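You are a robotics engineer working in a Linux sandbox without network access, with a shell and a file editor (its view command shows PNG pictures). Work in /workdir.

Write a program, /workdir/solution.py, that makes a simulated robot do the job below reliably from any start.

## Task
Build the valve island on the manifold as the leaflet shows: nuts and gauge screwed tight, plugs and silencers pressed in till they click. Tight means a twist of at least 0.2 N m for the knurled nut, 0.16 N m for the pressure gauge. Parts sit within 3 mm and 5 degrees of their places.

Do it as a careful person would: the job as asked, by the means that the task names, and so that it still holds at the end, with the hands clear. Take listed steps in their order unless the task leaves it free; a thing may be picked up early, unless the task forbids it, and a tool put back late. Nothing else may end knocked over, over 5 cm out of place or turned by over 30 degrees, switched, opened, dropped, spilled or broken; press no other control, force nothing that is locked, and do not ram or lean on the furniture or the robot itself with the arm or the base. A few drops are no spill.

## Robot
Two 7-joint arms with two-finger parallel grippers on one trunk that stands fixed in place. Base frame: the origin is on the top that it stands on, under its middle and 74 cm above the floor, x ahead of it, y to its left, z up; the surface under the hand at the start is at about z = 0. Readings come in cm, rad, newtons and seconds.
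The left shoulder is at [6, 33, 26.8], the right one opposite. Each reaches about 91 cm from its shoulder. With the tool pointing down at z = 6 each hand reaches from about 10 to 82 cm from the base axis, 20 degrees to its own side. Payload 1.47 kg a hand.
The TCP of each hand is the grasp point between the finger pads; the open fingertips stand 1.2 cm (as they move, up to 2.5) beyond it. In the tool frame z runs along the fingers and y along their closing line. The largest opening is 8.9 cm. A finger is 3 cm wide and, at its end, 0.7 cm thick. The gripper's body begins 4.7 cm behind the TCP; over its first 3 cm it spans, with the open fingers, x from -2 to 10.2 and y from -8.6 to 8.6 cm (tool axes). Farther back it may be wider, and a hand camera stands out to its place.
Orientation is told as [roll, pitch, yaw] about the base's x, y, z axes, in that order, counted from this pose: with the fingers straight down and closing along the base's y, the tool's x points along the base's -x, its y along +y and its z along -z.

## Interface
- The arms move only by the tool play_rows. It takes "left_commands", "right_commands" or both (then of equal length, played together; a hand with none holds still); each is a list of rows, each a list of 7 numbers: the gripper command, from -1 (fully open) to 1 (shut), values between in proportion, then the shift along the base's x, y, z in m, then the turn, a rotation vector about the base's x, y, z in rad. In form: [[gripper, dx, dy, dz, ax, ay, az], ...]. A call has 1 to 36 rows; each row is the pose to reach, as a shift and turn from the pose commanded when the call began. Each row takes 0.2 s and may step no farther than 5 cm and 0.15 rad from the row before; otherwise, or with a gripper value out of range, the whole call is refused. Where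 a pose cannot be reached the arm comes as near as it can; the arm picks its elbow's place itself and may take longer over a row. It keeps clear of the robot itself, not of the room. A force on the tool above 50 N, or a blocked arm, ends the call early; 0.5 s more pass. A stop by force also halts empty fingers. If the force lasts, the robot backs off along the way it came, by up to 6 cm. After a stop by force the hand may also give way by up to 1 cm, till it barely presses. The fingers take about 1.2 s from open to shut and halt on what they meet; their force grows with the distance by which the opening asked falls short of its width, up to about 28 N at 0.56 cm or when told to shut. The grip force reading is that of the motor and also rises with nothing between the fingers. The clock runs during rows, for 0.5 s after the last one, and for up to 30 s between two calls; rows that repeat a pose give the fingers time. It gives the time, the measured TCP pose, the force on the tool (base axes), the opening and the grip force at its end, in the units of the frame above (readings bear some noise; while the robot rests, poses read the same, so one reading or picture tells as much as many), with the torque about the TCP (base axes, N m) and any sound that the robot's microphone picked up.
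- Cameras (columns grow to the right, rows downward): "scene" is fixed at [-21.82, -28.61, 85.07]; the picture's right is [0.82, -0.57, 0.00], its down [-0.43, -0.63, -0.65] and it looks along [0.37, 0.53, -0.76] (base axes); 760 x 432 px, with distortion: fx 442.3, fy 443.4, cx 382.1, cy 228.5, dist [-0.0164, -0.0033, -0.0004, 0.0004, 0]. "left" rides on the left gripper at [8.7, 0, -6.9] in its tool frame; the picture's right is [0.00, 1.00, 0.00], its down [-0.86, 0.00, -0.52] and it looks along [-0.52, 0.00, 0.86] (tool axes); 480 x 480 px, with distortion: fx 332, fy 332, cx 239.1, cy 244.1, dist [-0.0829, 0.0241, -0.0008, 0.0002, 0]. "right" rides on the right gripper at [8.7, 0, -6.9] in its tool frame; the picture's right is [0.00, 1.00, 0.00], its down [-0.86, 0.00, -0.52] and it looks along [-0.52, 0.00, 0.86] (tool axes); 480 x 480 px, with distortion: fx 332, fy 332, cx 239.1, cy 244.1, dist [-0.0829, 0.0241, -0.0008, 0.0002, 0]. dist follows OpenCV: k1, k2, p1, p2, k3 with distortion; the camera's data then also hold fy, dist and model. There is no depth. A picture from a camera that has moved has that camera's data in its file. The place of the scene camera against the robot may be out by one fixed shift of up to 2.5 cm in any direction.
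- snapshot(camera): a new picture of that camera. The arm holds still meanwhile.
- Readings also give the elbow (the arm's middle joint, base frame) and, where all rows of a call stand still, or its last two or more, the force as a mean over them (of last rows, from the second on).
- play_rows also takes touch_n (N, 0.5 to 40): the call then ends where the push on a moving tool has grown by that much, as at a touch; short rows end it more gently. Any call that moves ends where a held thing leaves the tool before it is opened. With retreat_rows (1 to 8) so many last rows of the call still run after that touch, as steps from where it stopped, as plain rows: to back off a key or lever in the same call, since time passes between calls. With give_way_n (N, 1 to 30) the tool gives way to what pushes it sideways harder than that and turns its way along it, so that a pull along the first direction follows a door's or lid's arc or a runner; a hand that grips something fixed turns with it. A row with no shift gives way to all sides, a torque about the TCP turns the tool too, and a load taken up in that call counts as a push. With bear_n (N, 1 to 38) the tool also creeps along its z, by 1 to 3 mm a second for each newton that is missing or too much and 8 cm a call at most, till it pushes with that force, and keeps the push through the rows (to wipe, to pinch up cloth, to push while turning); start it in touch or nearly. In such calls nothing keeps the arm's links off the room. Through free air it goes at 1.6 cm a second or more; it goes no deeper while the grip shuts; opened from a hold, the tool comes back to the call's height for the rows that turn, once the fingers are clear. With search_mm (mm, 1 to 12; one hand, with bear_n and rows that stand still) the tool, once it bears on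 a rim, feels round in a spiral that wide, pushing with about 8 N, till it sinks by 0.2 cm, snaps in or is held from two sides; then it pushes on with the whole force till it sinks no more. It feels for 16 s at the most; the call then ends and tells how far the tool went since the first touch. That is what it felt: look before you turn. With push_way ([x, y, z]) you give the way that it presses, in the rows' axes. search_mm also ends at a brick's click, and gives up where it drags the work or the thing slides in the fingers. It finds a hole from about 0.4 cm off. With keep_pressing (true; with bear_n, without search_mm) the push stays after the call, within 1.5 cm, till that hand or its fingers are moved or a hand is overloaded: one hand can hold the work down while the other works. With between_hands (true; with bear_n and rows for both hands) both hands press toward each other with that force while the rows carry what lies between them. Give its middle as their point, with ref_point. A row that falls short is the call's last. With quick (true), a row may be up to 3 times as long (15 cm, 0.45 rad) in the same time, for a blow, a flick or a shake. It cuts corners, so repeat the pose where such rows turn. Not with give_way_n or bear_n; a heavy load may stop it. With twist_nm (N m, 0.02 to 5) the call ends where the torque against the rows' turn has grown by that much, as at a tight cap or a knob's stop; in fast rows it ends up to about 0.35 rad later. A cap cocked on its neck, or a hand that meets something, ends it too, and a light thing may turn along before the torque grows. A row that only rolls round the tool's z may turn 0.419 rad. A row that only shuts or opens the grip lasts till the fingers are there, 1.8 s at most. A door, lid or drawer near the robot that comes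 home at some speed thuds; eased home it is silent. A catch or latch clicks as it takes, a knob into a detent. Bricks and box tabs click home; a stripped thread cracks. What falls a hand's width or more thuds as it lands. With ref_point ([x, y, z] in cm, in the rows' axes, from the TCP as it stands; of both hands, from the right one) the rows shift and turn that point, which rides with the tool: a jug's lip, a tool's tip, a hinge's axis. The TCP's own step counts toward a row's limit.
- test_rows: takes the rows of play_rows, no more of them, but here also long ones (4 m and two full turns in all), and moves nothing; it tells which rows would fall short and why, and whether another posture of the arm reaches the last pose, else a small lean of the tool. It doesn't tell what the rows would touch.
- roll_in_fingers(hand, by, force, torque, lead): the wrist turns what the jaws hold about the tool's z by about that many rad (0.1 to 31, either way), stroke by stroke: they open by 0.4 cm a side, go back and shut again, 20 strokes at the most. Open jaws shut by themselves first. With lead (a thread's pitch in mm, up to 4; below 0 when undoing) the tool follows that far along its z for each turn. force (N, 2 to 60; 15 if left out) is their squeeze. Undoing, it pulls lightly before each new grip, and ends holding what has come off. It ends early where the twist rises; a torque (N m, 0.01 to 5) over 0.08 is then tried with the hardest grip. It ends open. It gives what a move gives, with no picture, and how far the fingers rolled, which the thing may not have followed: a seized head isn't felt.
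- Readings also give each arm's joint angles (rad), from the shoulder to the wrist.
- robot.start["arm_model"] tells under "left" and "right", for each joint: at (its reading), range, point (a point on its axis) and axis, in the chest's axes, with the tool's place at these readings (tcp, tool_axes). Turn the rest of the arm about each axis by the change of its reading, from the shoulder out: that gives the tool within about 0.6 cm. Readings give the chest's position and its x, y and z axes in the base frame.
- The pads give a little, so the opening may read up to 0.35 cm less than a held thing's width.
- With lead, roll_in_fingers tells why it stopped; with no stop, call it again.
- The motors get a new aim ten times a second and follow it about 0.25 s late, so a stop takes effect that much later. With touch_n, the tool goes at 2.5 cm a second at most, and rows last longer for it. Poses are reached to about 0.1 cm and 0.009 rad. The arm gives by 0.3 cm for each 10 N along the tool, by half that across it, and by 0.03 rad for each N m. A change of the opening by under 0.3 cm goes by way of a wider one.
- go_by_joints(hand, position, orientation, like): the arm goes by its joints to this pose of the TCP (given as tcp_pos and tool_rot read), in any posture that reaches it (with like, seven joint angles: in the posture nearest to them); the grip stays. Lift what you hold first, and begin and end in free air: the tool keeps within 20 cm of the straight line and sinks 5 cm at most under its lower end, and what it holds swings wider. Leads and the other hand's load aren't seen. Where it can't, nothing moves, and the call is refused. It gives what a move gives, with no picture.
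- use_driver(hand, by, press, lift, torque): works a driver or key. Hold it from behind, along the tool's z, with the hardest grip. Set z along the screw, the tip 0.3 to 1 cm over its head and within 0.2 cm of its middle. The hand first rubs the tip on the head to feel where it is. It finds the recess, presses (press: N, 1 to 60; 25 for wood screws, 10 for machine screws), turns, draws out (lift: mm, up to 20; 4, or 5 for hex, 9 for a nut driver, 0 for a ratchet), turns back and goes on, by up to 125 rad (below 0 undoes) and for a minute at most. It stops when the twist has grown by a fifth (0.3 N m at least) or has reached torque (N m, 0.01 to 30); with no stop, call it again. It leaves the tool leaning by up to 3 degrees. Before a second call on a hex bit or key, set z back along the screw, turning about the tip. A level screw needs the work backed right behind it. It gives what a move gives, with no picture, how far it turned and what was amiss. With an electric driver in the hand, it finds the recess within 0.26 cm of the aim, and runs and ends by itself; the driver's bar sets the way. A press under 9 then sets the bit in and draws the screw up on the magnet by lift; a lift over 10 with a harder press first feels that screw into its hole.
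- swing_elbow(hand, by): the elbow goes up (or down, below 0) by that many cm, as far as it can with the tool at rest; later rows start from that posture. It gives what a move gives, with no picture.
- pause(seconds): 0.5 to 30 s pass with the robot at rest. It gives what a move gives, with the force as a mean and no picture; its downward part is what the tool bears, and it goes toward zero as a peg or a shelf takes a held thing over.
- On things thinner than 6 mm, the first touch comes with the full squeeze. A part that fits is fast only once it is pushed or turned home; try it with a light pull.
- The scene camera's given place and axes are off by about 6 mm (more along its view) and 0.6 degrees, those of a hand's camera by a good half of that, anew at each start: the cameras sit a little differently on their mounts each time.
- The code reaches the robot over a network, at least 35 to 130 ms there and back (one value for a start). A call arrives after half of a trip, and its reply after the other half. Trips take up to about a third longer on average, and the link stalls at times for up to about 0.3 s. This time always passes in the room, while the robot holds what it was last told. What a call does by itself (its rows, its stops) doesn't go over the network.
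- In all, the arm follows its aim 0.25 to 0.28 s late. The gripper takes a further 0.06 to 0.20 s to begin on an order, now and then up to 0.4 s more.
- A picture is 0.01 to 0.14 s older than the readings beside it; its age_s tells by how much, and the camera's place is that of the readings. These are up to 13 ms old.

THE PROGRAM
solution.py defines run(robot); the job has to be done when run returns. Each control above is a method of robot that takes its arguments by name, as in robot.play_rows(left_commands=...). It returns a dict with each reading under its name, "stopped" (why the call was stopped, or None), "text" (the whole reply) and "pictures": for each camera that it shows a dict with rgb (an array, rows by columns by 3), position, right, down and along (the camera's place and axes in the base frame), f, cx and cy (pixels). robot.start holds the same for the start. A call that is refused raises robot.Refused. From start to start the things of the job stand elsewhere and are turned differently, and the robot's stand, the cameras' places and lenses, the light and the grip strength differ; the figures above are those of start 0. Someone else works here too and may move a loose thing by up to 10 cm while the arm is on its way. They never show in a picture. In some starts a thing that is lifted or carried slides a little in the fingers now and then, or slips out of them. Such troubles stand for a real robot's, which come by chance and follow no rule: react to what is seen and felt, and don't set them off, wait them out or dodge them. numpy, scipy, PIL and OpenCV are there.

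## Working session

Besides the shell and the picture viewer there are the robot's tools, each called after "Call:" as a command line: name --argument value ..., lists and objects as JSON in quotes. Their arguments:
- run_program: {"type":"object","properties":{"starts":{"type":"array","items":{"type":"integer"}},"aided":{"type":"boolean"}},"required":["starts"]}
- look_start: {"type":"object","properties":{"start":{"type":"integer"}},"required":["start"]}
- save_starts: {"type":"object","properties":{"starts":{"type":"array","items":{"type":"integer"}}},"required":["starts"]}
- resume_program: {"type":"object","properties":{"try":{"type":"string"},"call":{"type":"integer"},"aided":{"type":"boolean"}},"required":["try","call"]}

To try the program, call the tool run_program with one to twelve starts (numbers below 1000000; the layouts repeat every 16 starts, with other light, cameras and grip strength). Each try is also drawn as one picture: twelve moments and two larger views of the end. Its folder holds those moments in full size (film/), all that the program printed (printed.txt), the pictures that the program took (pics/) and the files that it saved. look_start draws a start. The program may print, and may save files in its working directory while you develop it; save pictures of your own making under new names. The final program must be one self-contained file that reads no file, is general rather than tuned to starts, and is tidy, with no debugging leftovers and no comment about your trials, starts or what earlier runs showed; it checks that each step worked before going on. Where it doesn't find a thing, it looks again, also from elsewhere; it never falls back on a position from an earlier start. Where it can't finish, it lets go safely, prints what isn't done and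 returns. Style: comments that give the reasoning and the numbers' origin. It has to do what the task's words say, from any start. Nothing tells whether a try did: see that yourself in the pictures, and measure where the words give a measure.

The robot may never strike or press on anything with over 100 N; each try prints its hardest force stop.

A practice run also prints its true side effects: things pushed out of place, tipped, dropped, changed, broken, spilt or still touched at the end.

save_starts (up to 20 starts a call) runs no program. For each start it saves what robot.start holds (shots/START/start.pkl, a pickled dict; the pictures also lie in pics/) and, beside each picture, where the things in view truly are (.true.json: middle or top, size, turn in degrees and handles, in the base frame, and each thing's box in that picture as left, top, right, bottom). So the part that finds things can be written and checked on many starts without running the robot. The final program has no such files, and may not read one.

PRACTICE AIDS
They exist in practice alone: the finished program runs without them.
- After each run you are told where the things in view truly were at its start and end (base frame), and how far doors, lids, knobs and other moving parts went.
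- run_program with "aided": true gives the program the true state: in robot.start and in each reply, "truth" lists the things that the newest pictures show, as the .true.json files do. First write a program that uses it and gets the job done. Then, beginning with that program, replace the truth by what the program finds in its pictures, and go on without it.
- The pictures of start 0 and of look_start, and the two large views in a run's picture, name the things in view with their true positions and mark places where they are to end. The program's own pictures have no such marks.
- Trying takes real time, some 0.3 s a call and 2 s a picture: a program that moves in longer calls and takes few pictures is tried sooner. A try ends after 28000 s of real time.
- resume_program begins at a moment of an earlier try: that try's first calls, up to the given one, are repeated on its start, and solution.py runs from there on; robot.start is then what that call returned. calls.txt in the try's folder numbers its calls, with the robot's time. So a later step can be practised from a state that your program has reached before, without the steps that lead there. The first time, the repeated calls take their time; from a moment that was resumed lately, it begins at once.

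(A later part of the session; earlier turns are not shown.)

```bash
cd /workdir/dev/src; cat 39_match.py 40_room.py 60_survey.py
```

```text
# --------------------------------------------------------------------------------------
# Recognising things by their colours
# --------------------------------------------------------------------------------------
class Evidence:
    """By how much each material explains each pixel better than what is expected there."""

    def __init__(self, picture, expected):
        self.picture = picture
        self.known = known = (expected != UNKNOWN) & (picture.clear > 0)
        costs = picture.costs.astype(np.float32)
        present = np.take_along_axis(costs, np.where(known, expected, 0)[..., None], 2)
        # No pixel counts for more than 4 either way: glare and shade spoil some of them.
        present = np.minimum(present, costs.min(-1, keepdims=True) + 4)
        self.gains = np.maximum(present - costs, -4) * known[..., None]

    def cut_out(self, point, radius, scale):
        """The gains round a point, scaled; and the pixel at that cut-out's corner."""
        half = math.ceil(radius * self.picture.scale_at(point) * scale)
        corner = self.picture.project(point) - half / scale
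        size = round((2 * half + 1) / scale)
        left, top = np.clip(np.round(corner + 0.5 - 0.5 / scale), -size, 480).astype(int)
        window = np.zeros((size, size, len(MATERIALS)), np.float32)
        inside = self.gains[max(top, 0):max(top + size, 0), max(left, 0):max(left + size, 0)]
        window[max(-top, 0):, max(-left, 0):][:inside.shape[0], :inside.shape[1]] = inside
        layers = [cv2.resize(window[..., i:i + 4], (2 * half + 1,) * 2, interpolation=cv2.INTER_AREA)
                  for i in range(0, len(MATERIALS), 4)]
        return np.dstack(layers), corner

    def score(self, shape, pose):
        """What a shape at a pose gains in all (times cm2) and per pixel, and the share in view."""
        picture = self.picture
        canvas = np.zeros_like(picture.clear)
        shape.paint(canvas, pose, picture, 1 + np.arange(len(shape.prisms)))
        rows, columns = np.nonzero((canvas > 0) & self.known)
        prisms = canvas[rows, columns] - 1
        materials, lightness = shape.materials_at(pose), picture.colours[rows, columns, 0]
        gains, plain = (self.gains[rows, columns, which] for which in (materials[prisms], materials[0]))
        for index in np.unique(prisms):
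            inside, sense = prisms == index, STANDS_OUT.get(shape.prisms[index].material)
            if sense:
                near = cv2.dilate(np.uint8(canvas == 1 + index), np.ones((7, 7)))[rows, columns] > inside
                step = sense * (lightness[inside] - np.median(lightness[near])) if near.any() else 0
                gains[inside] = np.maximum(gains, plain)[inside] + np.clip(20 * step - 2.5, -2.5, 2.5)
        # Small marks tell one end from the other, so they count more once they show sharply.
        marks = (gains - plain) @ shape.marks[prisms]
        density = picture.scale_at(apply(pose, shape.middle))
        whole = cv2.contourArea(cv2.convexHull(picture.project(apply(pose, shape.corners)).astype(np.float32)))
        return ((gains.sum() + np.clip(density / 4 - 1, 0, 3) * marks) / density ** 2,
                gains.sum() / max(len(rows), 1), min(len(rows) / max(0.85 * whole, 1), 1.0))

    def match(self, shape, poses, pixel, reach):
        """Slides each of some poses on its level, within `reach` cm of where it shows at a pixel.

        Returns (gains summed over the pixels, pose) for the best place of each.
        """
        picture = self.picture
        middles = apply(poses, shape.middle)
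        aims = np.array([picture.on_level(pixel, height) for height in middles[:, 2]])
        poses, density = shift(aims - middles) @ poses, picture.scale_at(aims[0])
        scale = min(1.0, 16 / (shape.radius * density))  # 32 pixels across tell enough
        gains, corner = self.cut_out(aims[0], 1.5 * shape.radius + reach, scale)
        size, steps = len(gains), math.ceil(reach * density * scale)
        slides = np.mgrid[-steps:steps + 1, -steps:steps + 1].reshape(2, -1).T
        jumps = (slides @ (size, 1)) * len(MATERIALS)
        found, materials = [], shape.materials_at(poses[0])
        for pose, aim in zip(poses, aims):
            canvas = np.full((size - 2 * steps,) * 2, UNKNOWN, np.uint8)
            shape.paint(canvas, pose, picture, materials, corner + steps / scale, scale)
            rows, columns = np.nonzero(canvas != UNKNOWN)
            index = ((rows + steps) * size + columns + steps) * len(MATERIALS) + canvas[rows, columns]
            scores = gains.ravel()[jumps[:, None] + index].sum(1)
            there = picture.on_level(pixel + slides[scores.argmax(), ::-1] / scale, aim[2])
            found.append((scores.max() / scale ** 2, shift(there - aim) @ pose))
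        return found

    def guesses(self, pixel, levels, kinds):
        """Rough (score, kind, pose) of the parts that may show round a pixel, the best first."""
        there = self.picture.on_level(pixel, levels[0] + 1.5)
        density, found = self.picture.scale_at(there), []
        for kind in kinds:
            # Skip a kind whose own colours could not make a good match, or the best, here.
            shape = kind.shape
            scale = min(1.0, 8 / (shape.radius * density))
            gains = np.maximum(self.cut_out(there, 1.3 * shape.radius, scale)[0], 0) / (scale * density) ** 2
            bound = min(gains[..., shape.materials].max(-1).sum(),
                        np.minimum(gains.sum((0, 1)), 4 * shape.areas).sum())
            best = max([0] + [guess[0] for guess in found]) / density ** 2
            if bound < max(0.6 * shape.radius ** 2, 0.7 * best):
                continue
            for level, poses in itertools.product(levels, kind.guesses):
                matches = self.match(shape, shift((0, 0, level)) @ poses, pixel, 0.5 * shape.radius + 0.3)
                scores = np.array([score for score, _ in matches])
                peaks = np.flatnonzero((scores >= np.roll(scores, 1)) & (scores >= np.roll(scores, -1)))
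                # Parts are mostly upright, so those guesses go to the front.
                favour = 1.25 if poses is kind.guesses[0] else 1.0
                found += [(favour * scores[i], kind, matches[i][1])
                          for i in peaks[np.argsort(-scores[peaks])[:3]]]
        return sorted(found, key=rating, reverse=True)

    def aligned(self, shape, pose):
        """A guess turned in finer steps, if the shape's ends are too far out for edges to catch."""
        if not shape.long:
            return pose
        middle = apply(pose, shape.middle)
        poses = np.array([turn_about(middle, yaw * Z) @ pose for yaw in (-0.1, -0.05, 0, 0.05, 0.1)])
        return max(self.match(shape, poses, self.picture.project(middle), 0.6), key=rating)[1]

    def judge(self, kind, pose):
        """Fits a guess to the edges. Returns its merit, and the part if it is good enough.

        Merits count in pixels, so that near and far guesses compete fairly.
        """
        picture, shape = self.picture, kind.shape
        density = picture.scale_at(apply(pose, shape.middle))
        reach = max(2.0, 0.3 * density)
        pose, support = fit_edges(shape, pose, [picture], reaches=(reach, 0.7 * reach, 2, 1.5, 1.5))
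        total, mean, share = self.score(shape, pose)
        # Being upright settles the near ties of coarse pictures.
        merit = total + 2 * shape.edges(pose, picture)[2].sum() * (support - 0.22)
        merit *= density ** 2 + 12 * (tilt_of(pose) < 0.01)
        log('      guess', kind.name, log_pose(pose), 'total', total, 'mean', mean, 'share', share, 'sup', support, 'merit', merit) if _VERBOSE else None  #DBG
        if share < 0.5 or support < 0.38 or mean * support < 0.6 * kind.contrast:
            return merit, None
        part = Part(kind, pose, density * share ** 3 * min(support / 0.6, 1) ** 2)
        part.quality = (mean, share, support)  #DBG
        return merit, part

    def identify(self, pixel, levels, expected=None):
        """The part that best explains what shows round a pixel, lying on one of these levels."""
        guesses = self.guesses(pixel, levels, KINDS)
        found = [self.judge(kind, self.aligned(kind.shape, pose)) for score, kind, pose in guesses[:12]
                 if score > 0.6 * kind.contrast * guesses[0][0]]
        if expected is not None:
            found.append(self.judge(expected.kind, expected.pose))
        part = max([(0.0, None)] + found, key=rating)[1]
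        if part is not None and part.kind.shape.long:
            # Its shadow may draw a part along till the edges catch on the wrong lines, and then
            # its two ends look alike. So it is tried again a little farther on, either way round.
            for along, yaw in itertools.product((-0.3, 0.3), (0, math.pi)):
                pose = turn_about(part.middle, yaw * Z) @ part.pose
                found.append(self.judge(part.kind, moved(pose, along * pose[:3, 0] * (1, 1, 0))))
            part = max(found, key=rating)[1]
        return part

    def surprises(self):
        """Pixels at the middles of the patches that the room does not explain, largest first."""
        pixel_size = self.picture.pixel_size
        odd = (self.gains[..., MATERIAL["metal"]:].max(-1) > 2.5).astype(np.uint8)
        disc = cv2.getStructuringElement(cv2.MORPH_ELLIPSE, (max(3, int(0.6 / pixel_size) | 1),) * 2)
        _, _, stats, middles = cv2.connectedComponentsWithStats(cv2.morphologyEx(odd, cv2.MORPH_OPEN, disc))
        areas = stats[1:, cv2.CC_STAT_AREA] * pixel_size ** 2
        return [middles[1 + i] for i in np.argsort(-areas) if areas[i] > 1.1]


def find_fixture(shape, yaws, evidences):
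    """The pose of a large thing on the table that the pictures together support best."""
    def total(pose):
        return sum(evidence.score(shape, pose)[0] for evidence in evidences)

    candidates = []
    for evidence in evidences:
        likeness = cv2.blur(evidence.gains[..., shape.materials[-1]], (61, 61))
        pixel = np.array(np.unravel_index(likeness.argmax(), likeness.shape)[::-1], float)
        if likeness.max() > 0.5:
            for reach in (0.7 * shape.radius, 0.2 * shape.radius):
                pose = max(evidence.match(shape, turn(Z, yaws), pixel, reach), key=rating)[1]
                pixel = evidence.picture.project(apply(pose, shape.middle))
            candidates.append(pose)
    if not candidates:
        return None
    pose = max(candidates, key=total)
    best = total(pose)
    for step in (4, 2, 1, 1):  # the perspective shifts with the place, so climb in all pictures
        for change in itertools.chain(*[np.vstack([np.eye(3), -np.eye(3)]) * step] * 3):
            trial = pose @ flat(change[0], change[1], 0, change[2] / shape.radius)
            if total(trial) > best:
                pose, best = trial, total(trial)
    pictures = [evidence.picture for evidence in evidences]
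    pose, support = fit_edges(shape, pose, pictures, reaches=(8, 5, 3, 2, 2))
    log('   fixture support', support, 'total', total(pose) / len(evidences), [np.array(e.score(shape, pose)[1:]) for e in evidences])  #DBG
    return pose if support > 0.2 else None


# --------------------------------------------------------------------------------------
# What is known of the room
# --------------------------------------------------------------------------------------
MAP_LOW, MAP_HIGH = np.array([-8, -110]), np.array([110, 110])  # the map has cells of 1 cm
SHARP = 10.0  # pixels to the cm that tell a part's ends apart and place it well enough to grasp


class Room:
    """The table, the fixed things on it and the parts, as the pictures have shown them."""

    def __init__(self, right_limit):
        self.bare = np.zeros(MAP_HIGH - MAP_LOW, bool)  # cells seen to be table
        self.low, self.high = np.array([0.0, -40.0]), np.array([62.0, 40.0])  # round the arms' feet
        self.right_limit = right_limit
        self.manifold = self.plate = self.leaflet = None
        self.parts = []

    def on_table(self, points, margin=0.0):
        return ((points[..., :2] > self.low + margin) & (points[..., :2] < self.high - margin)).all(-1)

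    def map_table(self, picture):
        """Widens the known table by what a picture shows of it."""
        pixels, _ = picture.level_view(MAP_LOW, MAP_HIGH, 0, 1)
        like = (np.abs(picture.colours) < (0.5, 0.06, 0.035)).all(-1).astype(np.uint8)
        cells = (sample(like, np.round(pixels)) > 0) & picture.shows(pixels)
        self.bare |= ndimage.binary_opening(cells, np.ones((5, 5)))
        # The floor has the table's colour, so take the edge that several lines across agree on.
        for axis, lines in enumerate((self.bare.T, self.bare)):
            lines = lines[lines.sum(1) > 15]
            if len(lines):
                first, last = lines.argmax(1), lines.shape[1] - 1 - lines[:, ::-1].argmax(1)
                self.low[axis] = min(self.low[axis], MAP_LOW[axis] + np.percentile(first, 35))
                self.high[axis] = max(self.high[axis], MAP_LOW[axis] + np.percentile(last, 65))

    def solids(self, without=()):
        """What the arms have to keep clear of. Walls may stand at the far and the right edge."""
        solids = FIXED_BODY + [
            Solid.between((-99, -200, -9), (200, 200, 0), 0.12),
            Solid.between((self.high[0], -200, 0), (200, 200, 200), 1.0),
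            Solid.between((-99, -200, 0), (200, min(self.right_limit, self.low[1]), 200), 0.0)]
        if self.leaflet is None:  # the tallest thing, 26 cm, may still be anywhere
            return solids + [Solid.between((20, -200, 0), (200, 200, 28), 0.0),
                             Solid.between((-99, -200, 0), (20, 200, 12), 0.0)]
        solids += [Solid.between((0, -21.3, 0), (8, 21.3, 30.2), 0.7, self.leaflet @ CARD),
                   Solid.between((8, -21.3, 0), (19.3, 21.3, 14), 0.7, self.leaflet),
                   Solid.between((0, -21.3, 0), (19.3, 21.3, 0.2), 0.7, self.leaflet)]
        if self.plate is not None:  # pins stand 0.6 cm out of it
            solids.append(Solid.between((-9.5, -10.5, 0), (9.5, 10.5, PLATE_TOP + 0.55), 0.12, self.plate))
        if self.manifold is not None:
            solids += [Solid.between((-5.2, -18, 0), (5.2, 17.6, MANIFOLD_TOP), 0.12, self.manifold),
                       Solid.between((-1.9, -20.4, 0), (1.9, 20, 1.1), 0.15, self.manifold)]
            solids += [Solid.between((STUD_X - 0.4, y - 0.4, 0), (STUD_X + 0.4, y + 0.4, STUD_TOP), 0.15,
                                     self.manifold, cylinder=True) for y in STATIONS]
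        return solids + [part.solid() for part in self.parts if part not in without]

    def expected(self, picture, parts=(), hidden=()):
        """The material that each pixel should show with these parts; unknown on hidden fixtures."""
        canvas = np.where(self.on_table(picture.ground(), 1.5), MATERIAL["table"], UNKNOWN)
        canvas = canvas.astype(np.uint8).repeat(4, 0).repeat(4, 1)
        for shape, pose in ((LEAFLET_SHAPE, self.leaflet), (PLATE_SHAPE, self.plate),
                            (MANIFOLD_SHAPE, self.manifold)):
            if pose is not None:
                values = [UNKNOWN] * len(shape.prisms) if shape in hidden else shape.materials
                shape.paint(canvas, pose, picture, values)
        for part in parts:  # with a rim of 3 pixels for its blur and the error of its pose
            cover = np.zeros_like(canvas)
            part.kind.shape.paint(cover, part.pose, picture, [1] * len(part.kind.shape.prisms))
            canvas[cv2.dilate(cover, np.ones((7, 7))) > 0] = UNKNOWN
        return canvas

    def evidence(self, picture, without=()):
        """Evidence for parts other than the known ones, or for those left out."""
        parts = [part for part in self.parts if part not in without]
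        return Evidence(picture, self.expected(picture, parts, (LEAFLET_SHAPE, MANIFOLD_SHAPE)))

    def levels(self, picture, pixel):
        """The heights on which something that shows at a pixel may lie."""
        if self.plate is None:
            return [0.0]
        inside = -np.max(np.abs(apply(inverse(self.plate), picture.on_level(pixel, 3.0))[:2]) - (9.5, 10.5))
        return [PLATE_TOP] * bool(inside > -1.5) + [0.0] * bool(inside < 2.0)

    def fits_in(self, part, without=None):
        """Whether a part would lie clear of the fixed things and the other parts."""
        inner = part.middle + 0.6 * (apply(part.pose, part.kind.shape.corners) - part.middle)
        inner[:, 2] = part.middle[2]
        return all((solid.distance(inner) + solid.gap).min() > 0 for solid in self.solids([without])
                   if solid.half[2] < 50)

    def observe(self, picture, afresh=()):
        """Brings the loose parts up to date with a picture: any of them may have been moved."""
        for part in [part for part in self.parts if not part.fitted]:
            pixel, density = picture.project(part.middle), picture.scale_at(part.middle)
            if np.abs(pixel - picture.centre).max() > 240:
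                continue
            evidence = self.evidence(picture, [part])
            _, mean, share = evidence.score(part.kind.shape, part.pose)
            doubtful = (share > 0.6 and mean < part.kind.contrast
                        and fit_edges(part.kind.shape, part.pose, [picture])[1] < 0.45)
            if doubtful or share > 0.5 and (part in afresh or density * share ** 3 > 1.3 * part.sharpness):
                found = evidence.identify(pixel, self.levels(picture, pixel), expected=part)
                if found is not None and found.kind is part.kind and self.fits_in(found, part):
                    elsewhere = np.linalg.norm(found.middle - part.middle) > 0.4
                    if elsewhere or doubtful or found.sharpness > min(part.sharpness, SHARP):
                        part.pose, part.sharpness = found.pose, found.sharpness
                        part.quality = found.quality  #DBG
                elif doubtful or found is not None and found.sharpness > part.sharpness:
                    log('   gone', part.kind.name, part.middle, mean, share, found and found.kind.name)  #DBG
                    self.parts.remove(part)

        tried, evidence = [], self.evidence(picture)
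        while len(tried) < 30:
            pixel = next((pixel for pixel in evidence.surprises() if all(
                np.linalg.norm(pixel - other) * picture.pixel_size > 1.0 for other in tried)), None)
            if pixel is None:
                break
            tried.append(pixel)
            found = evidence.identify(pixel, self.levels(picture, pixel))
            if found is not None and self.fits_in(found):
                log('   new', found.kind.name, found.middle, log_pose(found.pose)[-22:], np.array(found.quality), found.sharpness)  #DBG
                self.parts.append(found)
                evidence = self.evidence(picture)

    def hunches(self, picture, kind):
        """Yields (score, part) for what may be a part of this kind, though it was not recognised:
        it may lean on something, or have been taken for a kind of which there are now too many."""
        counts = collections.Counter(part.kind for part in self.parts)
        surplus = [part for part in self.parts if not part.fitted and counts[part.kind] > part.kind.count]
        evidence = self.evidence(picture, surplus)
        for pixel in evidence.surprises()[:10]:
            for _, _, pose in evidence.guesses(pixel, self.levels(picture, pixel), [kind])[:1]:
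                total, mean, share = evidence.score(kind.shape, pose)
                if mean > 1.2 * kind.contrast and share > 0.4:
                    yield total, Part(kind, pose)


# --------------------------------------------------------------------------------------
# Looking round
# --------------------------------------------------------------------------------------
# From 52 cm a camera takes in 70 cm of the table, so these points (for the left hand; mirrored
# for the right one) cover all that the arms reach, most of it twice.
LOOKOUTS = np.array([(38, 22, 0), (34, 58, 0), (14, 62, 0), (20, 8, 0)], float)
OVERVIEW_HEIGHT = 52.0


class Cell:
    """The robot with its two hands, and the room round it."""

    def __init__(self, robot):
        self.robot, self.reply = robot, robot.start
        self.hands = self.left, self.right = Hand(self, "left"), Hand(self, "right")
        # A wall may stand close on the right: count on no more room there than the arm takes
        # now, or takes when it is drawn in (13.5 cm from its foot).
        arm = self.right.arm
        taken = (arm.centres(self.right.joints[None])[0, :, 1] - arm.ball[:, 3]).min()
        self.room = Room(min(taken, arm.foot[1] - 13.5))
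        self.sweeps = 0
        self.lost = []  # the kind of each part that has gone astray, and where that was noticed

    def take(self, reply):
        self.reply = reply
        return reply

    def sweep(self):
        """Pictures the whole table, each time from other places. Yields (hand, picture)."""
        stray = np.array([math.sin(2.4 * self.sweeps), math.sin(1.7 * self.sweeps), 0]) * 11
        self.sweeps += 1
        for hand in sorted(self.hands, key=lambda hand: (hand.parked, hand.arm.side)):
            for lookout in LOOKOUTS * (1, hand.arm.side, 1):
                for _ in range(2):  # a second try shuns the posture that failed
                    try:
                        picture = hand.view(lookout + stray, OVERVIEW_HEIGHT)
                    except Trouble:
                        log('no view', traceback.format_exc()[-150:])  #DBG
                        continue
                    self.room.map_table(picture)
                    yield hand, picture
                    break

    def survey(self):
        """Finds the table, the fixed things and the parts, and calibrates the cameras."""
        room = self.room
        for hand in self.hands:
            if hand.pose[2, 3] < 34:  # up over whatever may stand about
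                hand.nudge((0, 0, 35 - hand.pose[2, 3]), touch_n=8)
        for hand in sorted(self.hands, key=lambda hand: -hand.pose[1, 3] * hand.arm.side):
            hand.park()

        views, sightings = [], []
        for _ in range(3):
            for hand, picture in self.sweep():
                views.append((hand, picture))
                found = find_ports(picture)
                log('   ports', None if found is None else (len(found[1]), log_pose(found[0])))  #DBG
                if found is not None:
                    sightings.append((found[0], (hand.name, picture, *found[1:])))
            if sightings:
                self.calibrate(sightings, views)
                self.find_fixtures(views)
            if all(pose is not None for pose in (room.manifold, room.plate, room.leaflet)):
                break
        if room.manifold is None or room.leaflet is None:
            raise Trouble("the manifold or the leaflet is not to be seen")

        # Only pictures from near and far together tell a camera's shift from its tilt.
        for hand in sorted(self.hands, key=lambda hand: hand.parked):
            good = []
            for attempt in range(8):
                point = apply(room.manifold, (0, 2 * (-1) ** attempt, MANIFOLD_TOP))
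                distance = (29, 18, 22, 18)[len(good)] + attempt - len(good)
                try:
                    picture = hand.view(point, distance, unlike=good)
                except Trouble:
                    log('no view', traceback.format_exc()[-150:])  #DBG
                    continue
                views.append((hand, picture))
                found = ports_near(picture, room.manifold) if good else find_ports(picture)
                log('   ports', None if found is None else (len(found[1]), log_pose(found[0])))  #DBG
                if found is not None and agree(found[0], room.manifold):
                    sightings.append((found[0], (hand.name, picture, *found[1:])))
                    good.append(picture)
                    self.calibrate(sightings, views)
                if len(good) == 4:
                    break
        if self.calibrate(sightings, views) > 0.4:
            raise Trouble("the pictures of the manifold do not agree")
        self.find_fixtures(views)
        for hand, picture in views:
            picture.hide(picture.hidden)  # once more, since the camera's place has been corrected
            hand.balance(picture)
            room.observe(picture)

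    def calibrate(self, sightings, views):
        """Settles the manifold's pose and the cameras' mounts on the sightings that agree."""
        groups = [[other for other in sightings if agree(pose, other[0])] for pose, _ in sightings]
        group = max(groups, key=lambda group: sum(len(ports) for _, (_, _, ports, _) in group))
        self.room.manifold, mounts, misfit = calibrate(
            group[-1][0], {hand.name: hand.mount for hand in self.hands}, [seen for _, seen in group])
        for hand in self.hands:
            hand.mount = mounts[hand.name]
        for hand, picture in views:
            picture.pose = picture.tool @ hand.mount
        log('calibrated', len(group), 'of', len(sightings), log_pose(self.room.manifold), 'misfit', misfit, [h.mount[:3, 3] for h in self.hands])  #DBG
        return misfit

    def find_fixtures(self, views):
        room, pictures = self.room, [picture for _, picture in views]
        # The leaflet faces the robot to be read; the plate is the same either way round.
        for name, shape, yaws in (("leaflet", LEAFLET_SHAPE, np.arange(-0.8, 0.81, 0.1)),
                                  ("plate", PLATE_SHAPE, np.arange(0, math.pi, 0.13))):
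            pose = getattr(room, name)
            if pose is None:
                pose = find_fixture(shape, yaws, [room.evidence(picture) for picture in pictures])
            else:
                pose = fit_edges(shape, pose, pictures)[0]
            setattr(room, name, pose)
            log(name, None if pose is None else log_pose(pose))  #DBG


def agree(pose, other):
    """Whether two poses are as near as cameras that sit up to 1 cm off would see one thing."""
    by, spin = difference(pose, other)
    return np.linalg.norm(by) < 2.0 and np.linalg.norm(spin) < 0.06
```

```bash
cd /workdir/dev/src; cat 50_motion.py
```

```text
# --------------------------------------------------------------------------------------
# Moving
# --------------------------------------------------------------------------------------
TRAVEL_GAP = 0.8  # kept on top of each solid's own gap where the arm goes fast
CAMERA_DOWN = 0.54  # the tool's pitch at which its camera looks straight down


def effort(change):
    """Rough cost of a change of the joint angles, in rad of the large joints."""
    return np.linalg.norm(change * (1, 1, 1, 1, 0.6, 0.6, 0.4), axis=-1)


class Hand:
    """One arm with its gripper and camera."""

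    def __init__(self, cell, name):
        self.cell, self.name = cell, name
        start = cell.robot.start
        self.arm = Kinematics(start, name)
        self.aim = self.pose  # the pose last commanded, which rows count from
        self.asked = self.opening  # the opening last commanded
        self.held = self.faces = None  # the part in the fingers, and the faces that they hold
        self.hold = np.eye(4)  # that part's pose in the tool's frame,
        self.sure = True  # unless it has not been found there by sight or by feel
        self.refusals = 0  # grips given up in a row because the picture didn't bear them out
        self.mount = inverse(self.pose) @ camera_pose(start["pictures"][name])
        self.table_colour = None
        self.parked = False
        self.shunned = []  # joint angles that the arm failed to get to

    def reading(self, key):
        return self.cell.reply[f"{self.name}_{key}"]

    @property
    def pose(self):
        return tool_pose(self.reading("tcp_pos"), *self.reading("tool_rot"))

    @property
    def joints(self):
        return np.array(self.reading("joint angles"))

    @property
    def opening(self):
        return float(np.clip(self.reading("opening"), 0, FULL_OPENING))

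    @property
    def force(self):
        return np.array(self.cell.reply.get(f"{self.name}_mean force", self.reading("ft_force")))

    @property
    def other(self):
        return next(hand for hand in self.cell.hands if hand is not self)

    def balls(self, loaded=True):
        """Balls that fill the gripper and what it holds, in the tool's frame."""
        balls = hand_balls(round(self.opening, 1))
        if self.held is None or not loaded:
            return balls
        return np.vstack([balls, moved_balls(self.hold, self.held.kind.balls)])

    def surroundings(self):
        """Everything that this arm has to keep clear of."""
        return self.cell.room.solids() + self.other.arm.solids(self.other.joints)

    # ---- rows ----

    def play(self, steps, **options):
        """Plays (opening, pose) steps as rows. Returns why the call stopped early, or None."""
        rows = []
        for opening, pose in steps:
            by, spin = difference(pose, self.aim)
            rows.append([float(v) for v in (1 - 2 * opening / FULL_OPENING, *by / 100, *spin)])
        begin, self.parked = self.aim, False
        options[f"{self.name}_commands"] = rows
        try:
            reply = self.cell.take(self.cell.robot.play_rows(**options))
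        except self.cell.robot.Refused as refusal:
            raise Trouble(f"the {self.name} arm's rows were refused ({refusal})") from refusal
        stopped = reply["stopped"]
        row = re.search(r"row (\d+)", stopped or "")
        self.rows_done = min(int(row.group(1)), len(steps)) if row else len(steps)
        self.asked, end = steps[self.rows_done - 1]
        if stopped and "on the row's line" in stopped:
            way = unit(end[:3, 3] - begin[:3, 3])
            self.aim = moved(end, way * (way @ (self.pose[:3, 3] - end[:3, 3])))
        elif stopped or "out of reach" in reply["text"]:
            self.aim, stopped = self.pose, stopped or "out of reach"
        else:
            self.aim = end
        log_reply(self, 'rows%d %s' % (len(rows), {k: v for k, v in options.items() if 'commands' not in k} or ''))  #DBG
        self.check_load()
        return stopped

    def check_load(self):
        """Fingers that have lost their part go on shutting."""
        if self.held is not None and self.opening < self.faces.width - 0.6:
            kind, self.held = self.held.kind, None
            self.cell.lost.append((kind, self.pose[:3, 3]))
            raise Trouble(f"the {kind.name} has slipped out of the fingers")

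    def line(self, *goals, step=2.5, rest=0, **options):
        """Goes straight to each pose, by `step` cm a row at the most, then rests for some rows."""
        poses = []
        for begin, goal in zip((self.aim, *goals), goals):
            by, spin = difference(goal, begin)
            count = max(1, math.ceil(np.linalg.norm(by) / step), math.ceil(np.linalg.norm(spin) / 0.13))
            poses += [moved(begin, by * part, spin * part) for part in np.arange(1, count + 1) / count]
        steps = [(self.asked, pose) for pose in poses + poses[-1:] * rest]
        for first in range(0, len(steps), 36):
            stopped = self.play(steps[first:first + 36], **options)
            if stopped:
                return stopped
        return None

    def nudge(self, by, **options):
        return self.line(moved(self.aim, by), **options)

    def grip(self, opening):
        """Opens or shuts the fingers. A row that does nothing else lasts till they are there."""
        if abs(opening - self.asked) > 0.05:
            self.play([(opening, self.aim)] * 2)

    def settle(self, goal):
        """Takes up the 0.1 to 0.2 cm by which the joints stick short of a pose in free air.

        They move in steps of about 0.06 cm at the tool, so less than that is left alone.
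        """
        for _ in range(3):
            by, spin = difference(goal, self.pose)
            if np.linalg.norm(by[:2]) < 0.06 and np.linalg.norm(spin) < 0.006:
                break
            self.line(moved(self.aim, 0.75 * by, 0.75 * spin), rest=1)

    # ---- travel by the joints ----

    def slack(self, joints, solids, balls):
        """Least clearance of the links and of these balls on the tool, for sets of joint angles."""
        centres = apply(self.arm.forward(joints), balls[:, :3])
        return np.minimum(self.arm.clearance(joints, solids), clearance(centres, balls[:, 3], solids))

    def leg_is_clear(self, begin, end, solids):
        """Whether the joints can go evenly from one set of angles to another."""
        # 60 cm is about the longest lever: no point moves more than 1.2 cm between samples.
        count = math.ceil(np.abs(end - begin) @ (60, 60, 40, 45, 30, 30, 10) / 1.2 / 1.5) + 2
        slack = self.slack(np.linspace(begin, end, count), solids, self.balls())
        # An end that lies in a tight place may be left or reached, but not by a tighter one.
        ramp = 0.05 * np.arange(count)
        need = np.minimum(np.minimum(slack[0] + ramp, slack[-1] + ramp[::-1]) - 0.15, TRAVEL_GAP)
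        return bool((slack >= need).all())

    @staticmethod
    def tucked(base_angle, roll=0.0, shoulder=-0.62, third=0.0):
        """Joint angles with the arm drawn in and the hand pointing down from about 41 cm."""
        elbow = 1.5 - 0.92 * shoulder
        return np.array([base_angle - third, shoulder, third, elbow, 0, math.pi - shoulder - elbow, roll])

    def quickest(self, goal, vias, solids):
        """The quickest clear way to the goal by any of these postures, or None.

        Legs are only checked once they lie on the quickest way that is left.
        """
        nodes = np.vstack([self.joints, goal, *vias])
        costs, clear = 0.7 + effort(nodes[:, None] - nodes), set()
        for _ in range(200):
            before = csgraph.dijkstra(costs, indices=1, return_predecessors=True)[1]
            if before[0] < 0:
                break
            path = [0]
            while path[-1] != 1:
                path.append(before[path[-1]])
            for a, b in zip(path, path[1:]):
                if (a, b) not in clear and not self.leg_is_clear(nodes[a], nodes[b], solids):
                    costs[a, b] = costs[b, a] = np.inf
                    break
                clear.add((a, b))
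            else:
                return nodes[path]
        return None

    def route(self, goal, solids):
        """A way to the goal that goes straight, or by higher or drawn-in postures; or None."""
        ends, vias = np.array([self.joints, goal]), []
        for joints in ends:
            raised = shift([(0, 0, 5), (0, 0, 11), (0, 0, 22)]) @ self.arm.forward(joints)
            found, valid = self.arm.solve(raised, seed=joints)
            vias += list(found[valid])
        bearings = ends[:, 0] + 0.7 * ends[:, 2]
        for part, shoulder, third in itertools.product((0, 0.5, 1), (-0.62, -0.1), (0, 0.6, -0.6)):
            weights = (1 - part, part)
            vias.append(self.tucked(bearings @ weights, ends[:, 6] @ weights, shoulder, third))
        vias = np.array(vias + [self.tucked(0.0)])
        vias = vias[((vias > self.arm.limits[:, 0]) & (vias < self.arm.limits[:, 1])).all(1)]
        return self.quickest(goal, vias[self.slack(vias, solids, self.balls()) > TRAVEL_GAP], solids)

    def detour(self, goal, solids):
        """A way out of or into a tight place, or None: clear legs branch out at random from both
        ends, till two of them can be joined."""
        random = np.random.default_rng(len(self.shunned))
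        hubs = np.array([self.joints, goal, self.tucked(0.0)])
        trees = [[self.joints]], [[goal]]  # each holds ways from its end
        for count in range(400):
            tree, other = trees[count % 2], trees[1 - count % 2]
            target = np.clip(random.choice(hubs) + random.normal(0, 0.7, 7), *self.arm.limits.T)
            way = min(tree, key=lambda way: effort(target - way[-1]))
            node = way[-1] + (target - way[-1]) * min(1, 0.6 / effort(target - way[-1]))
            before, after = self.slack(np.array([way[-1], node]), solids, self.balls())
            if after > min(before, TRAVEL_GAP) and self.leg_is_clear(way[-1], node, solids):
                tree.append(way + [node])
                back = min(other, key=lambda way: effort(node - way[-1]))
                if self.leg_is_clear(node, back[-1], solids):
                    return self.quickest(goal, tree[-1][1:] + back[1:], solids)
        return None

    def travel(self, goal):
        """Goes through free air to these joint angles."""
        solids = self.surroundings()
        path = self.route(goal, solids)
        if path is None:
            path = self.detour(goal, solids)
            log('   detour', self.name, None if path is None else len(path), self.joints, goal)  #DBG
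        self.shunned.append(goal)
        if path is None:
            raise Trouble(f"the {self.name} arm finds no clear way")
        self.parked = False
        for begin, end in zip(path, path[1:]):
            self.follow(begin, end)
        self.shunned.pop()

    def reluctance(self, joints):
        """Extra cost for joint angles near those that the arm has failed to get to."""
        return sum(5.0 * (effort(joints - failed) < 0.25) for failed in self.shunned)

    def follow(self, begin, end):
        """Goes along a leg, halved till go_by_joints takes each piece as it is.

        It would seek another way for a tool that strays 20 cm from the line or sinks by 5 cm,
        and it may refuse to tip a load far in one go. It also keeps farther off the robot's own
        body than rows do, so those take over for a short piece that it refuses.
        """
        tools = self.arm.forward(np.linspace(begin, end, 9))
        way = tools[:, :3, 3]
        stray = np.linalg.norm(way - np.linspace(way[0], way[-1], 9), axis=1).max()
        steady = self.held is None or (tools[:, 2, :3] @ tools[0, 2, :3]).min() > math.cos(0.6)
        if stray < 14 and way[:, 2].min() > min(way[0, 2], way[-1, 2]) - 3 and steady and self.go(end):
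            return
        if effort(end - begin) > 0.2:
            self.follow(begin, (begin + end) / 2)
            self.follow((begin + end) / 2, end)
        elif self.line(*tools[4::4]) or np.abs(self.joints - end).max() > 0.4:
            raise Trouble(f"the {self.name} arm is refused its way")

    def go(self, joints):
        """One call of go_by_joints. Returns False if that is refused."""
        pose = self.arm.forward(joints)[0]
        try:
            reply = self.cell.take(self.cell.robot.go_by_joints(
                hand=self.name, position=pose[:3, 3].tolist(), orientation=angles_of(pose),
                like=joints.tolist()))
        except self.cell.robot.Refused:
            log('   refused', self.name, self.held is not None, self.joints, joints, traceback.format_exc()[-60:].strip())  #DBG
            return False
        self.aim = self.pose if reply["stopped"] else pose
        log_reply(self, 'go dq %.2f' % np.abs(self.joints - joints).max())  #DBG
        self.check_load()
        if reply["stopped"]:
            raise Trouble(f"the {self.name} arm stopped on its way: {reply['stopped']}")
        if np.abs(self.joints - joints).max() > 0.8:
            raise Trouble(f"the {self.name} arm took another posture than the one asked")
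        return True

    def parking_place(self):
        """Joint angles out of the other arm's way: drawn in and as far outward as there is room.
        The third joint does the turning, so that the shoulder's housing doesn't jut forward."""
        places = np.array([self.tucked(angle, third=angle) for angle in (-0.75, -0.5, -0.25, 0.0)])
        room = self.slack(places, self.cell.room.solids(), hand_balls(FULL_OPENING))
        return places[np.argmax(room > TRAVEL_GAP) if (room > TRAVEL_GAP).any() else -1]

    def park(self):
        if not self.parked:
            self.travel(self.parking_place())
            self.parked = True

    def reach_any(self, goals, costs):
        """Travels to the cheapest of some poses that leave the fingers room to open and shut."""
        solids, options = self.surroundings(), []
        balls = np.vstack([self.balls()] + [hand_balls(opening) for opening in (0.0, 3.0, 6.0)])
        for rank, posture in enumerate(POSTURES):
            joints, valid = self.arm.solve(goals, posture)
            index = np.flatnonzero(valid)
            if len(index):
                slack = self.slack(joints[index], solids, balls)
                total = (costs[index] + 0.5 * min(rank, 2) + effort(joints[index] - self.joints)
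                         + cramp(joints[index]) + self.reluctance(joints[index]))
                options += [(cost + 0.3 * (AMPLE - room), joints[i])
                            for cost, room, i in zip(total, slack, index) if room > TRAVEL_GAP]
        if not options:
            raise Trouble(f"the {self.name} arm can't get there")
        best = [joints for _, joints in sorted(options, key=rating)[:6]]
        self.travel(next((joints for joints in best if self.route(joints, solids) is not None), best[0]))

    # ---- the camera ----

    def view(self, point, distance, leans=(0, 0.25, -0.25, 0.5, -0.5), unlike=()):
        """Pictures a point from some distance, with the camera as upright as there is room for.

        It turns the camera away from how it was turned for the pictures in `unlike`.
        """
        self.other.park()
        goals, costs = [], []
        for lean, yaw in itertools.product(leans, np.arange(16) * math.pi / 8):
            tool = tool_pose((0, 0, 0), pitch=CAMERA_DOWN + lean, yaw=yaw)
            goals.append(moved(tool, point - apply(tool @ self.mount, (0, 0, distance))))
            alike = max([0] + [tool[:3, 1] @ picture.tool[:3, 1] for picture in unlike])
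            costs.append(5 * abs(lean - leans[0]) + 5 * alike)
        # The mast and the arms' columns should not stand in the line of sight.
        eyes = (np.array(goals) @ self.mount)[:, None, :3, 3]
        sight = point + np.linspace(5 / distance, 1, 15)[:, None] * (eyes - point)
        hidden = AMPLE - clearance(sight, np.zeros(15), FIXED_BODY + COLUMNS)
        self.reach_any(np.array(goals), costs + 1.5 * hidden)
        return self.look()

    def snapshot(self):
        reply = self.cell.robot.snapshot(camera=self.name)
        picture = Picture(reply["pictures"][self.name], self.pose, self.mount)
        log_picture(self.cell, self.name, reply, picture)  #DBG
        return picture

    def look(self):
        """A picture from where the hand is, with the robot masked and the colours balanced."""
        picture = self.snapshot()
        self.hide_robot(picture)
        self.balance(picture)
        return picture

    def balance(self, picture):
        room = self.cell.room
        self.table_colour = picture.balance(room.expected(picture, room.parts), self.table_colour)

    def hide_robot(self, picture):
        balls = [MAST_BALLS, FOOT_BALLS]
        for hand in self.cell.hands:
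            arm = hand.arm
            links = np.column_stack([arm.centres(hand.joints[None])[0], arm.ball[:, 3] + 0.3])
            balls += [links[arm.ball_link < (6 if hand is self else 9)],
                      moved_balls(hand.pose, hand.balls(loaded=False)) + (0, 0, 0, 0.08)]
        picture.hide(np.vstack(balls))
```

```bash
cd /workdir/dev/src; cat 70_grasps.py
```

```text
# --------------------------------------------------------------------------------------
# Choosing a hand, a grasp and the arm's posture. Costs are in points: a plain grasp from
# above in the open has about 1, and one that is only just possible about 10.
# --------------------------------------------------------------------------------------
class Faces:
    """Two opposite sides of a part that the pads can hold, and the patch that both offer."""

    def __init__(self, middle, axis, width, patch, cost=0.0, best=0.0):
        self.pose = shift(middle) @ {"x": turn(Z, math.pi / 2), "y": np.eye(4),
                                     "z": turn(X, math.pi / 2)}[axis]
        self.width, self.half, self.cost = width, np.array(patch) / 2, cost
        self.best = best * X  # where on the patch the grip does most good


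# Long parts are held between their middle and their hole. The other pairs of faces serve to
# right a part that lies on its side.
VALVE_FACES = [Faces((0, 0, 1.49), "y", 2.56, (8.36, 2.98), best=1.0),
               *(Faces((x, 0, 1.49), "z", 2.98, (2.2, 2.56), cost=1) for x in (-2.8, 3.0))]
FACES = {
    BLUE_VALVE: VALVE_FACES, GOLD_VALVE: VALVE_FACES,
    COIL: [Faces((0, 0, 1.38), "y", 2.79, (7.58, 2.75), best=0.9),
           Faces((0, 0, 1.38), "z", 2.75, (7.58, 2.79), cost=1)],
    PLUG: [Faces((0, 0, 1.98), "y", 2.2, (2.4, 2.39)),
           Faces((-0.535, 0, 2.0), "x", 3.47, (1.2, 1.2), cost=2),
           Faces((0, 0, 1.585), "z", 3.17, (0.75, 1.15), cost=2)],
    NUT: [Faces((0, 0, 1.1), "y", 2.5, (0, 1.0))],
    SILENCER: [Faces((0, 0, 2.8), "y", 1.6, (0, 2.8))],
    GAUGE: [Faces((0, 0, 2.9), "y", 4.2, (0, 1.7))],
}


def plane_grid(half, counts):
    x, z = np.meshgrid(*(np.linspace(-h, h, n) for h, n in zip(half, counts)))
    return np.column_stack([x.ravel(), np.zeros(x.size), z.ravel()])


class Grasps:
    """Ways of holding a part: the tool's poses in its frame, with their faces and costs.

    Grasps of one group differ a little in where the pads lie, and not in how the tool is turned.
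    """

    def __init__(self, tools, faces, costs, groups, leeway=0.1):
        self.tools, self.faces = np.array(tools), np.array(faces)
        self.leeway = leeway  # clearance to spare for a grasp that comes out a little different
        self.costs, self.groups = np.array(costs, float), np.array(groups)
        self.widths = np.array([pair.width for pair in faces])


@functools.lru_cache(maxsize=None)
def grasps_for(kind):
    """Grasps from all round each pair of faces, rated by how much of them the pads cover."""
    rows, groups, body = [], itertools.count(1, 3), kind.solid(np.eye(4), 0.3)
    for faces in FACES[kind]:
        patch = plane_grid(faces.half, (25, 15))
        tips = plane_grid(faces.half + (0.9, 0.2), (11 if faces.half[0] else 7, 13))
        most = min(1.0, 2.7 / max(2 * faces.half[0], 0.1))
        balls = hand_balls(faces.width + 1.2)
        palm = balls[balls[:, 2] < -2]
        for angle, side in itertools.product(np.arange(24) * math.pi / 12, (0, math.pi)):
            tool = turn(Y, angle) @ FINGERS_DOWN @ turn(Z, side)
            across, _, along = np.moveaxis((patch - tips[:, None]) @ tool[:3, :3], -1, 0)
            covered = (np.abs(across) < 1.35) & (along < 0) & (along > -3.2)
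            share = np.minimum(covered.mean(1) / most, 1)
            weights = covered / np.maximum(covered.sum(1, keepdims=True), 1)
            costs = (faces.cost + 2.5 * (1 - share) + 0.5 * np.abs((weights * across).sum(1))
                     + 0.25 * np.linalg.norm(weights @ patch - faces.best, axis=1))
            tools = faces.pose @ shift(tips) @ tool @ shift(-fingertip(faces.width) * Z)
            good = (share > 0.28) & (clearance(apply(tools, palm[:, :3]), palm[:, 3], [body]) > 0)
            group = next(groups) + np.clip(np.round((tips - faces.best)[:, 0] / 4.5), -1, 1).astype(int)
            rows += [(tools[i], faces, costs[i], group[i]) for i in np.flatnonzero(good)]
    return Grasps(*zip(*rows))


def same_poses(kind, pose):
    """The poses that a part may be taken to have: a round one can be held at any spin."""
    count = 1 if not kind.round else 16 if abs(pose[2, 2]) > 0.99 else 2
    return pose @ turn(Z, np.arange(count) * math.tau / count)


# A way of getting at a part: its pose, the tool's poses from the part out to where it hovers,
# the joint angles there, and how far the fingers stand open.
Access = collections.namedtuple("Access", "cost place way joints opening")


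class Site:
    """Where a part is taken or left: the poses that it may have there, and the hand's way out,
    which rises straight up and then draws back along the fingers."""

    def __init__(self, places, rise, back, margins=(0.8, 0.5), lean_cost=0.5):
        self.places, self.rise, self.back = places, rise, back
        self.margins = margins  # by how much the fingers stand wider than the part, best first
        self.lean_cost = lean_cost

    def ways(self, tools):
        risen = shift(self.rise * Z) @ tools
        return np.array([tools, risen, risen @ shift(-self.back / 2 * Z), risen @ shift(-self.back * Z)])

    def admits(self, grasps, most_lean):
        """At which places each grasp has its pads side by side, leans little enough, and leaves
        the hand above the table. This is quick, and rules out most of them."""
        rows = self.places[:, 2] @ grasps.tools  # the tool's axes and origin, upward
        fit = (-rows[..., 2] > math.cos(most_lean)) & (np.abs(rows[..., 1]) < 0.45)
        for width in set(grasps.widths):
            some, balls = fit & (grasps.widths == width)[:, None], hand_balls(width)
            fit[some] = (rows[some][:, :3] @ balls[:, :3].T - balls[:, 3]).min(1) > -rows[some][:, 3]
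        return fit

    def tightness(self, grasps, chosen, admitted, solids):
        """Cost and opening for the chosen grasps at each place, as far as the hand alone goes."""
        tools, widths, fit = grasps.tools[chosen], grasps.widths[chosen], admitted[chosen]
        costs, openings = np.full(fit.shape, np.inf), np.zeros(fit.shape)
        for width, (rank, margin) in itertools.product(set(widths), enumerate(self.margins)):
            row, place = np.nonzero(fit & (widths == width)[:, None] & np.isinf(costs))
            ways = self.ways(self.places[place] @ tools[row])
            slack = way_slack(ways, width, width + margin, solids, grasps.leeway)
            row, place, slack = (values[slack > grasps.leeway] for values in (row, place, slack))
            costs[row, place] = 0.7 * rank + 1.2 * np.maximum(0.5 - slack, 0)
            openings[row, place] = width + margin
        return costs, openings

    def accesses(self, hand, kind, grasps, chosen, admitted, solids):
        """The hand's best access for each of the chosen grasps that has one."""
        tightness, openings = self.tightness(grasps, chosen, admitted, solids)
        row, place = np.nonzero(np.isfinite(tightness))
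        index = chosen[row]
        ways = self.ways(self.places[place] @ grasps.tools[index])
        (costs, joints), leans = arm_costs(hand, ways), lean_of(ways[0])
        costs += tightness[row, place] + 2 * leans ** 2 + self.lean_cost * (leans > 0.1)
        found, load = {}, kind.balls
        for i in np.argsort(costs)[:np.isfinite(costs).sum()]:
            if index[i] not in found:
                carried = apply(ways[2:, i] @ inverse(grasps.tools[index[i]]), load[:, :3])
                if clearance(carried, load[:, 3], solids).min() > 0:
                    found[index[i]] = Access(costs[i], self.places[place[i]], ways[:, i], joints[i],
                                             openings[row[i], place[i]])
        return found


def way_slack(ways, width, opening, solids, needed):
    """Least clearance of the hand along each of some ways, shut on a width or open."""
    balls = np.vstack([hand_balls(width), hand_balls(opening)])
    tips = balls[:, 2] > fingertip(opening) - 0.5
    slack = np.full(ways.shape[1], AMPLE)
    # Most ways fail at the fingertips, so those are tried first.
    checks = ([(ways[0], balls[tips], solids)]
              + [(tools, hand_balls(opening), solids + COLUMNS) for tools in ways]
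              + [(tools, hand_balls(FULL_OPENING), GUARDED) for tools in ways])
    for tools, some, against in checks:
        alive = np.flatnonzero(slack > needed)
        centres = apply(tools[alive], some[:, :3])
        slack[alive] = np.minimum(slack[alive], clearance(centres, some[:, 3], against))
    return slack


def strain(joints):
    """Cost of a posture to work in. The robot swings the elbow once the last joint is beyond
    1.7 rad; the arm is soft when stretched; a straight wrist has to whirl."""
    elbow, wrist, roll = joints[..., 3], np.abs(joints[..., 5]), np.abs(joints[..., 6])
    return (cramp(joints) + 1.5 * np.maximum(roll - 1.7, 0) + 4 * np.maximum(1.2 - elbow, 0)
            + 10 * np.maximum(0.35 - wrist, 0))


def arm_costs(hand, ways, postures=POSTURES):
    """Cost of the arm's best posture for each of some ways, and its joint angles at their ends."""
    other_arm = hand.other.arm.solids(hand.other.parking_place())
    solids, balls = hand.cell.room.solids() + other_arm, hand_balls(FULL_OPENING)
    costs, ends = np.full(ways.shape[1], np.inf), np.zeros((ways.shape[1], 7))
    apart = np.min([clearance(apply(tools, balls[:, :3]), balls[:, 3], other_arm) for tools in ways], 0)
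    for posture in postures:
        base = 2 * abs(posture[0]) + 1.5 * posture[1]
        index = np.flatnonzero((costs > base) & (apart > 0))
        joints, worst = None, np.zeros(len(index))
        for tools in ways:
            if not len(index):
                break
            last = joints
            joints, valid = hand.arm.solve(tools[index], posture, seed=last)
            if last is not None:
                valid &= np.abs(joints - last).max(1) < 0.9
            index, joints, worst = index[valid], joints[valid], worst[valid]
            if len(index):
                slack = hand.arm.clearance(joints, solids)
                worst = np.maximum(worst, strain(joints) + 0.5 * (AMPLE - slack))
                index, joints, worst = (values[slack > 0.3] for values in (index, joints, worst))
        if len(index):
            total = (base + worst + 0.3 * (AMPLE - apart[index])
                     + 0.25 * effort(joints - hand.joints) + hand.reluctance(joints))
            better = total < costs[index]
            costs[index[better]], ends[index[better]] = total[better], joints[better]
    return costs, ends


# A hand with its access to each of one or two sites, by the same grasp.
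Plan = collections.namedtuple("Plan", "cost hand faces accesses")
NO_PLAN = Plan(np.inf, None, None, None)


def shortlist(grasps, sites, admitted, solids, limit):
    """Of each group the grasp that does best at all the sites, as far as the hand alone goes.
    The cheap ones are tried first, which mostly rules out the rest."""
    bounds, best = np.full(grasps.groups.max() + 1, limit), {}
    left = np.flatnonzero(np.all([fit.any(1) for fit in admitted], 0))
    left = left[np.lexsort((grasps.costs[left], grasps.groups[left]))]
    ranks = np.arange(len(left)) - np.searchsorted(grasps.groups[left], grasps.groups[left])
    for low, high in ((0, 3), (3, 12), (12, 40), (40, np.inf)):
        batch = left[(ranks >= low) & (ranks < high)]
        totals = grasps.costs[batch]
        for site, fit in sorted(zip(sites, admitted), key=lambda pair: len(pair[0].places)):
            hopeful = totals < bounds[grasps.groups[batch]]
            batch = batch[hopeful]
            totals = totals[hopeful] + site.tightness(grasps, batch, fit, solids)[0].min(1)
        for index, group, total in zip(batch, grasps.groups[batch], totals):
            if total < bounds[group]:
                bounds[group], best[group] = total, index
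    return np.array(list(best.values()), int)


def plan_grasp(hands, kind, grasps, sites, solids):
    """The best hand and grasp that serve at all these sites. Leaning ones are slow to go
    through, so they are only tried where no plain one does well."""
    best = NO_PLAN
    for most_lean, enough in ((0.1, 3.5), (0.6, 5.0), (1.6, np.inf)):
        admitted = [site.admits(grasps, most_lean) for site in sites]
        chosen = shortlist(grasps, sites, admitted, solids, best.cost)
        for hand in hands:
            left, found = chosen, []
            for site, fit in zip(sites, admitted):
                found.append(site.accesses(hand, kind, grasps, left, fit, solids))
                left = np.array(list(found[-1]), int)
            for index in left:
                accesses = [by_grasp[index] for by_grasp in found]
                cost = grasps.costs[index] + sum(access.cost for access in accesses)
                if cost < best.cost:
                    best = Plan(cost, hand, grasps.faces[index], accesses)
        if best.cost < enough:
            break
    return best
```

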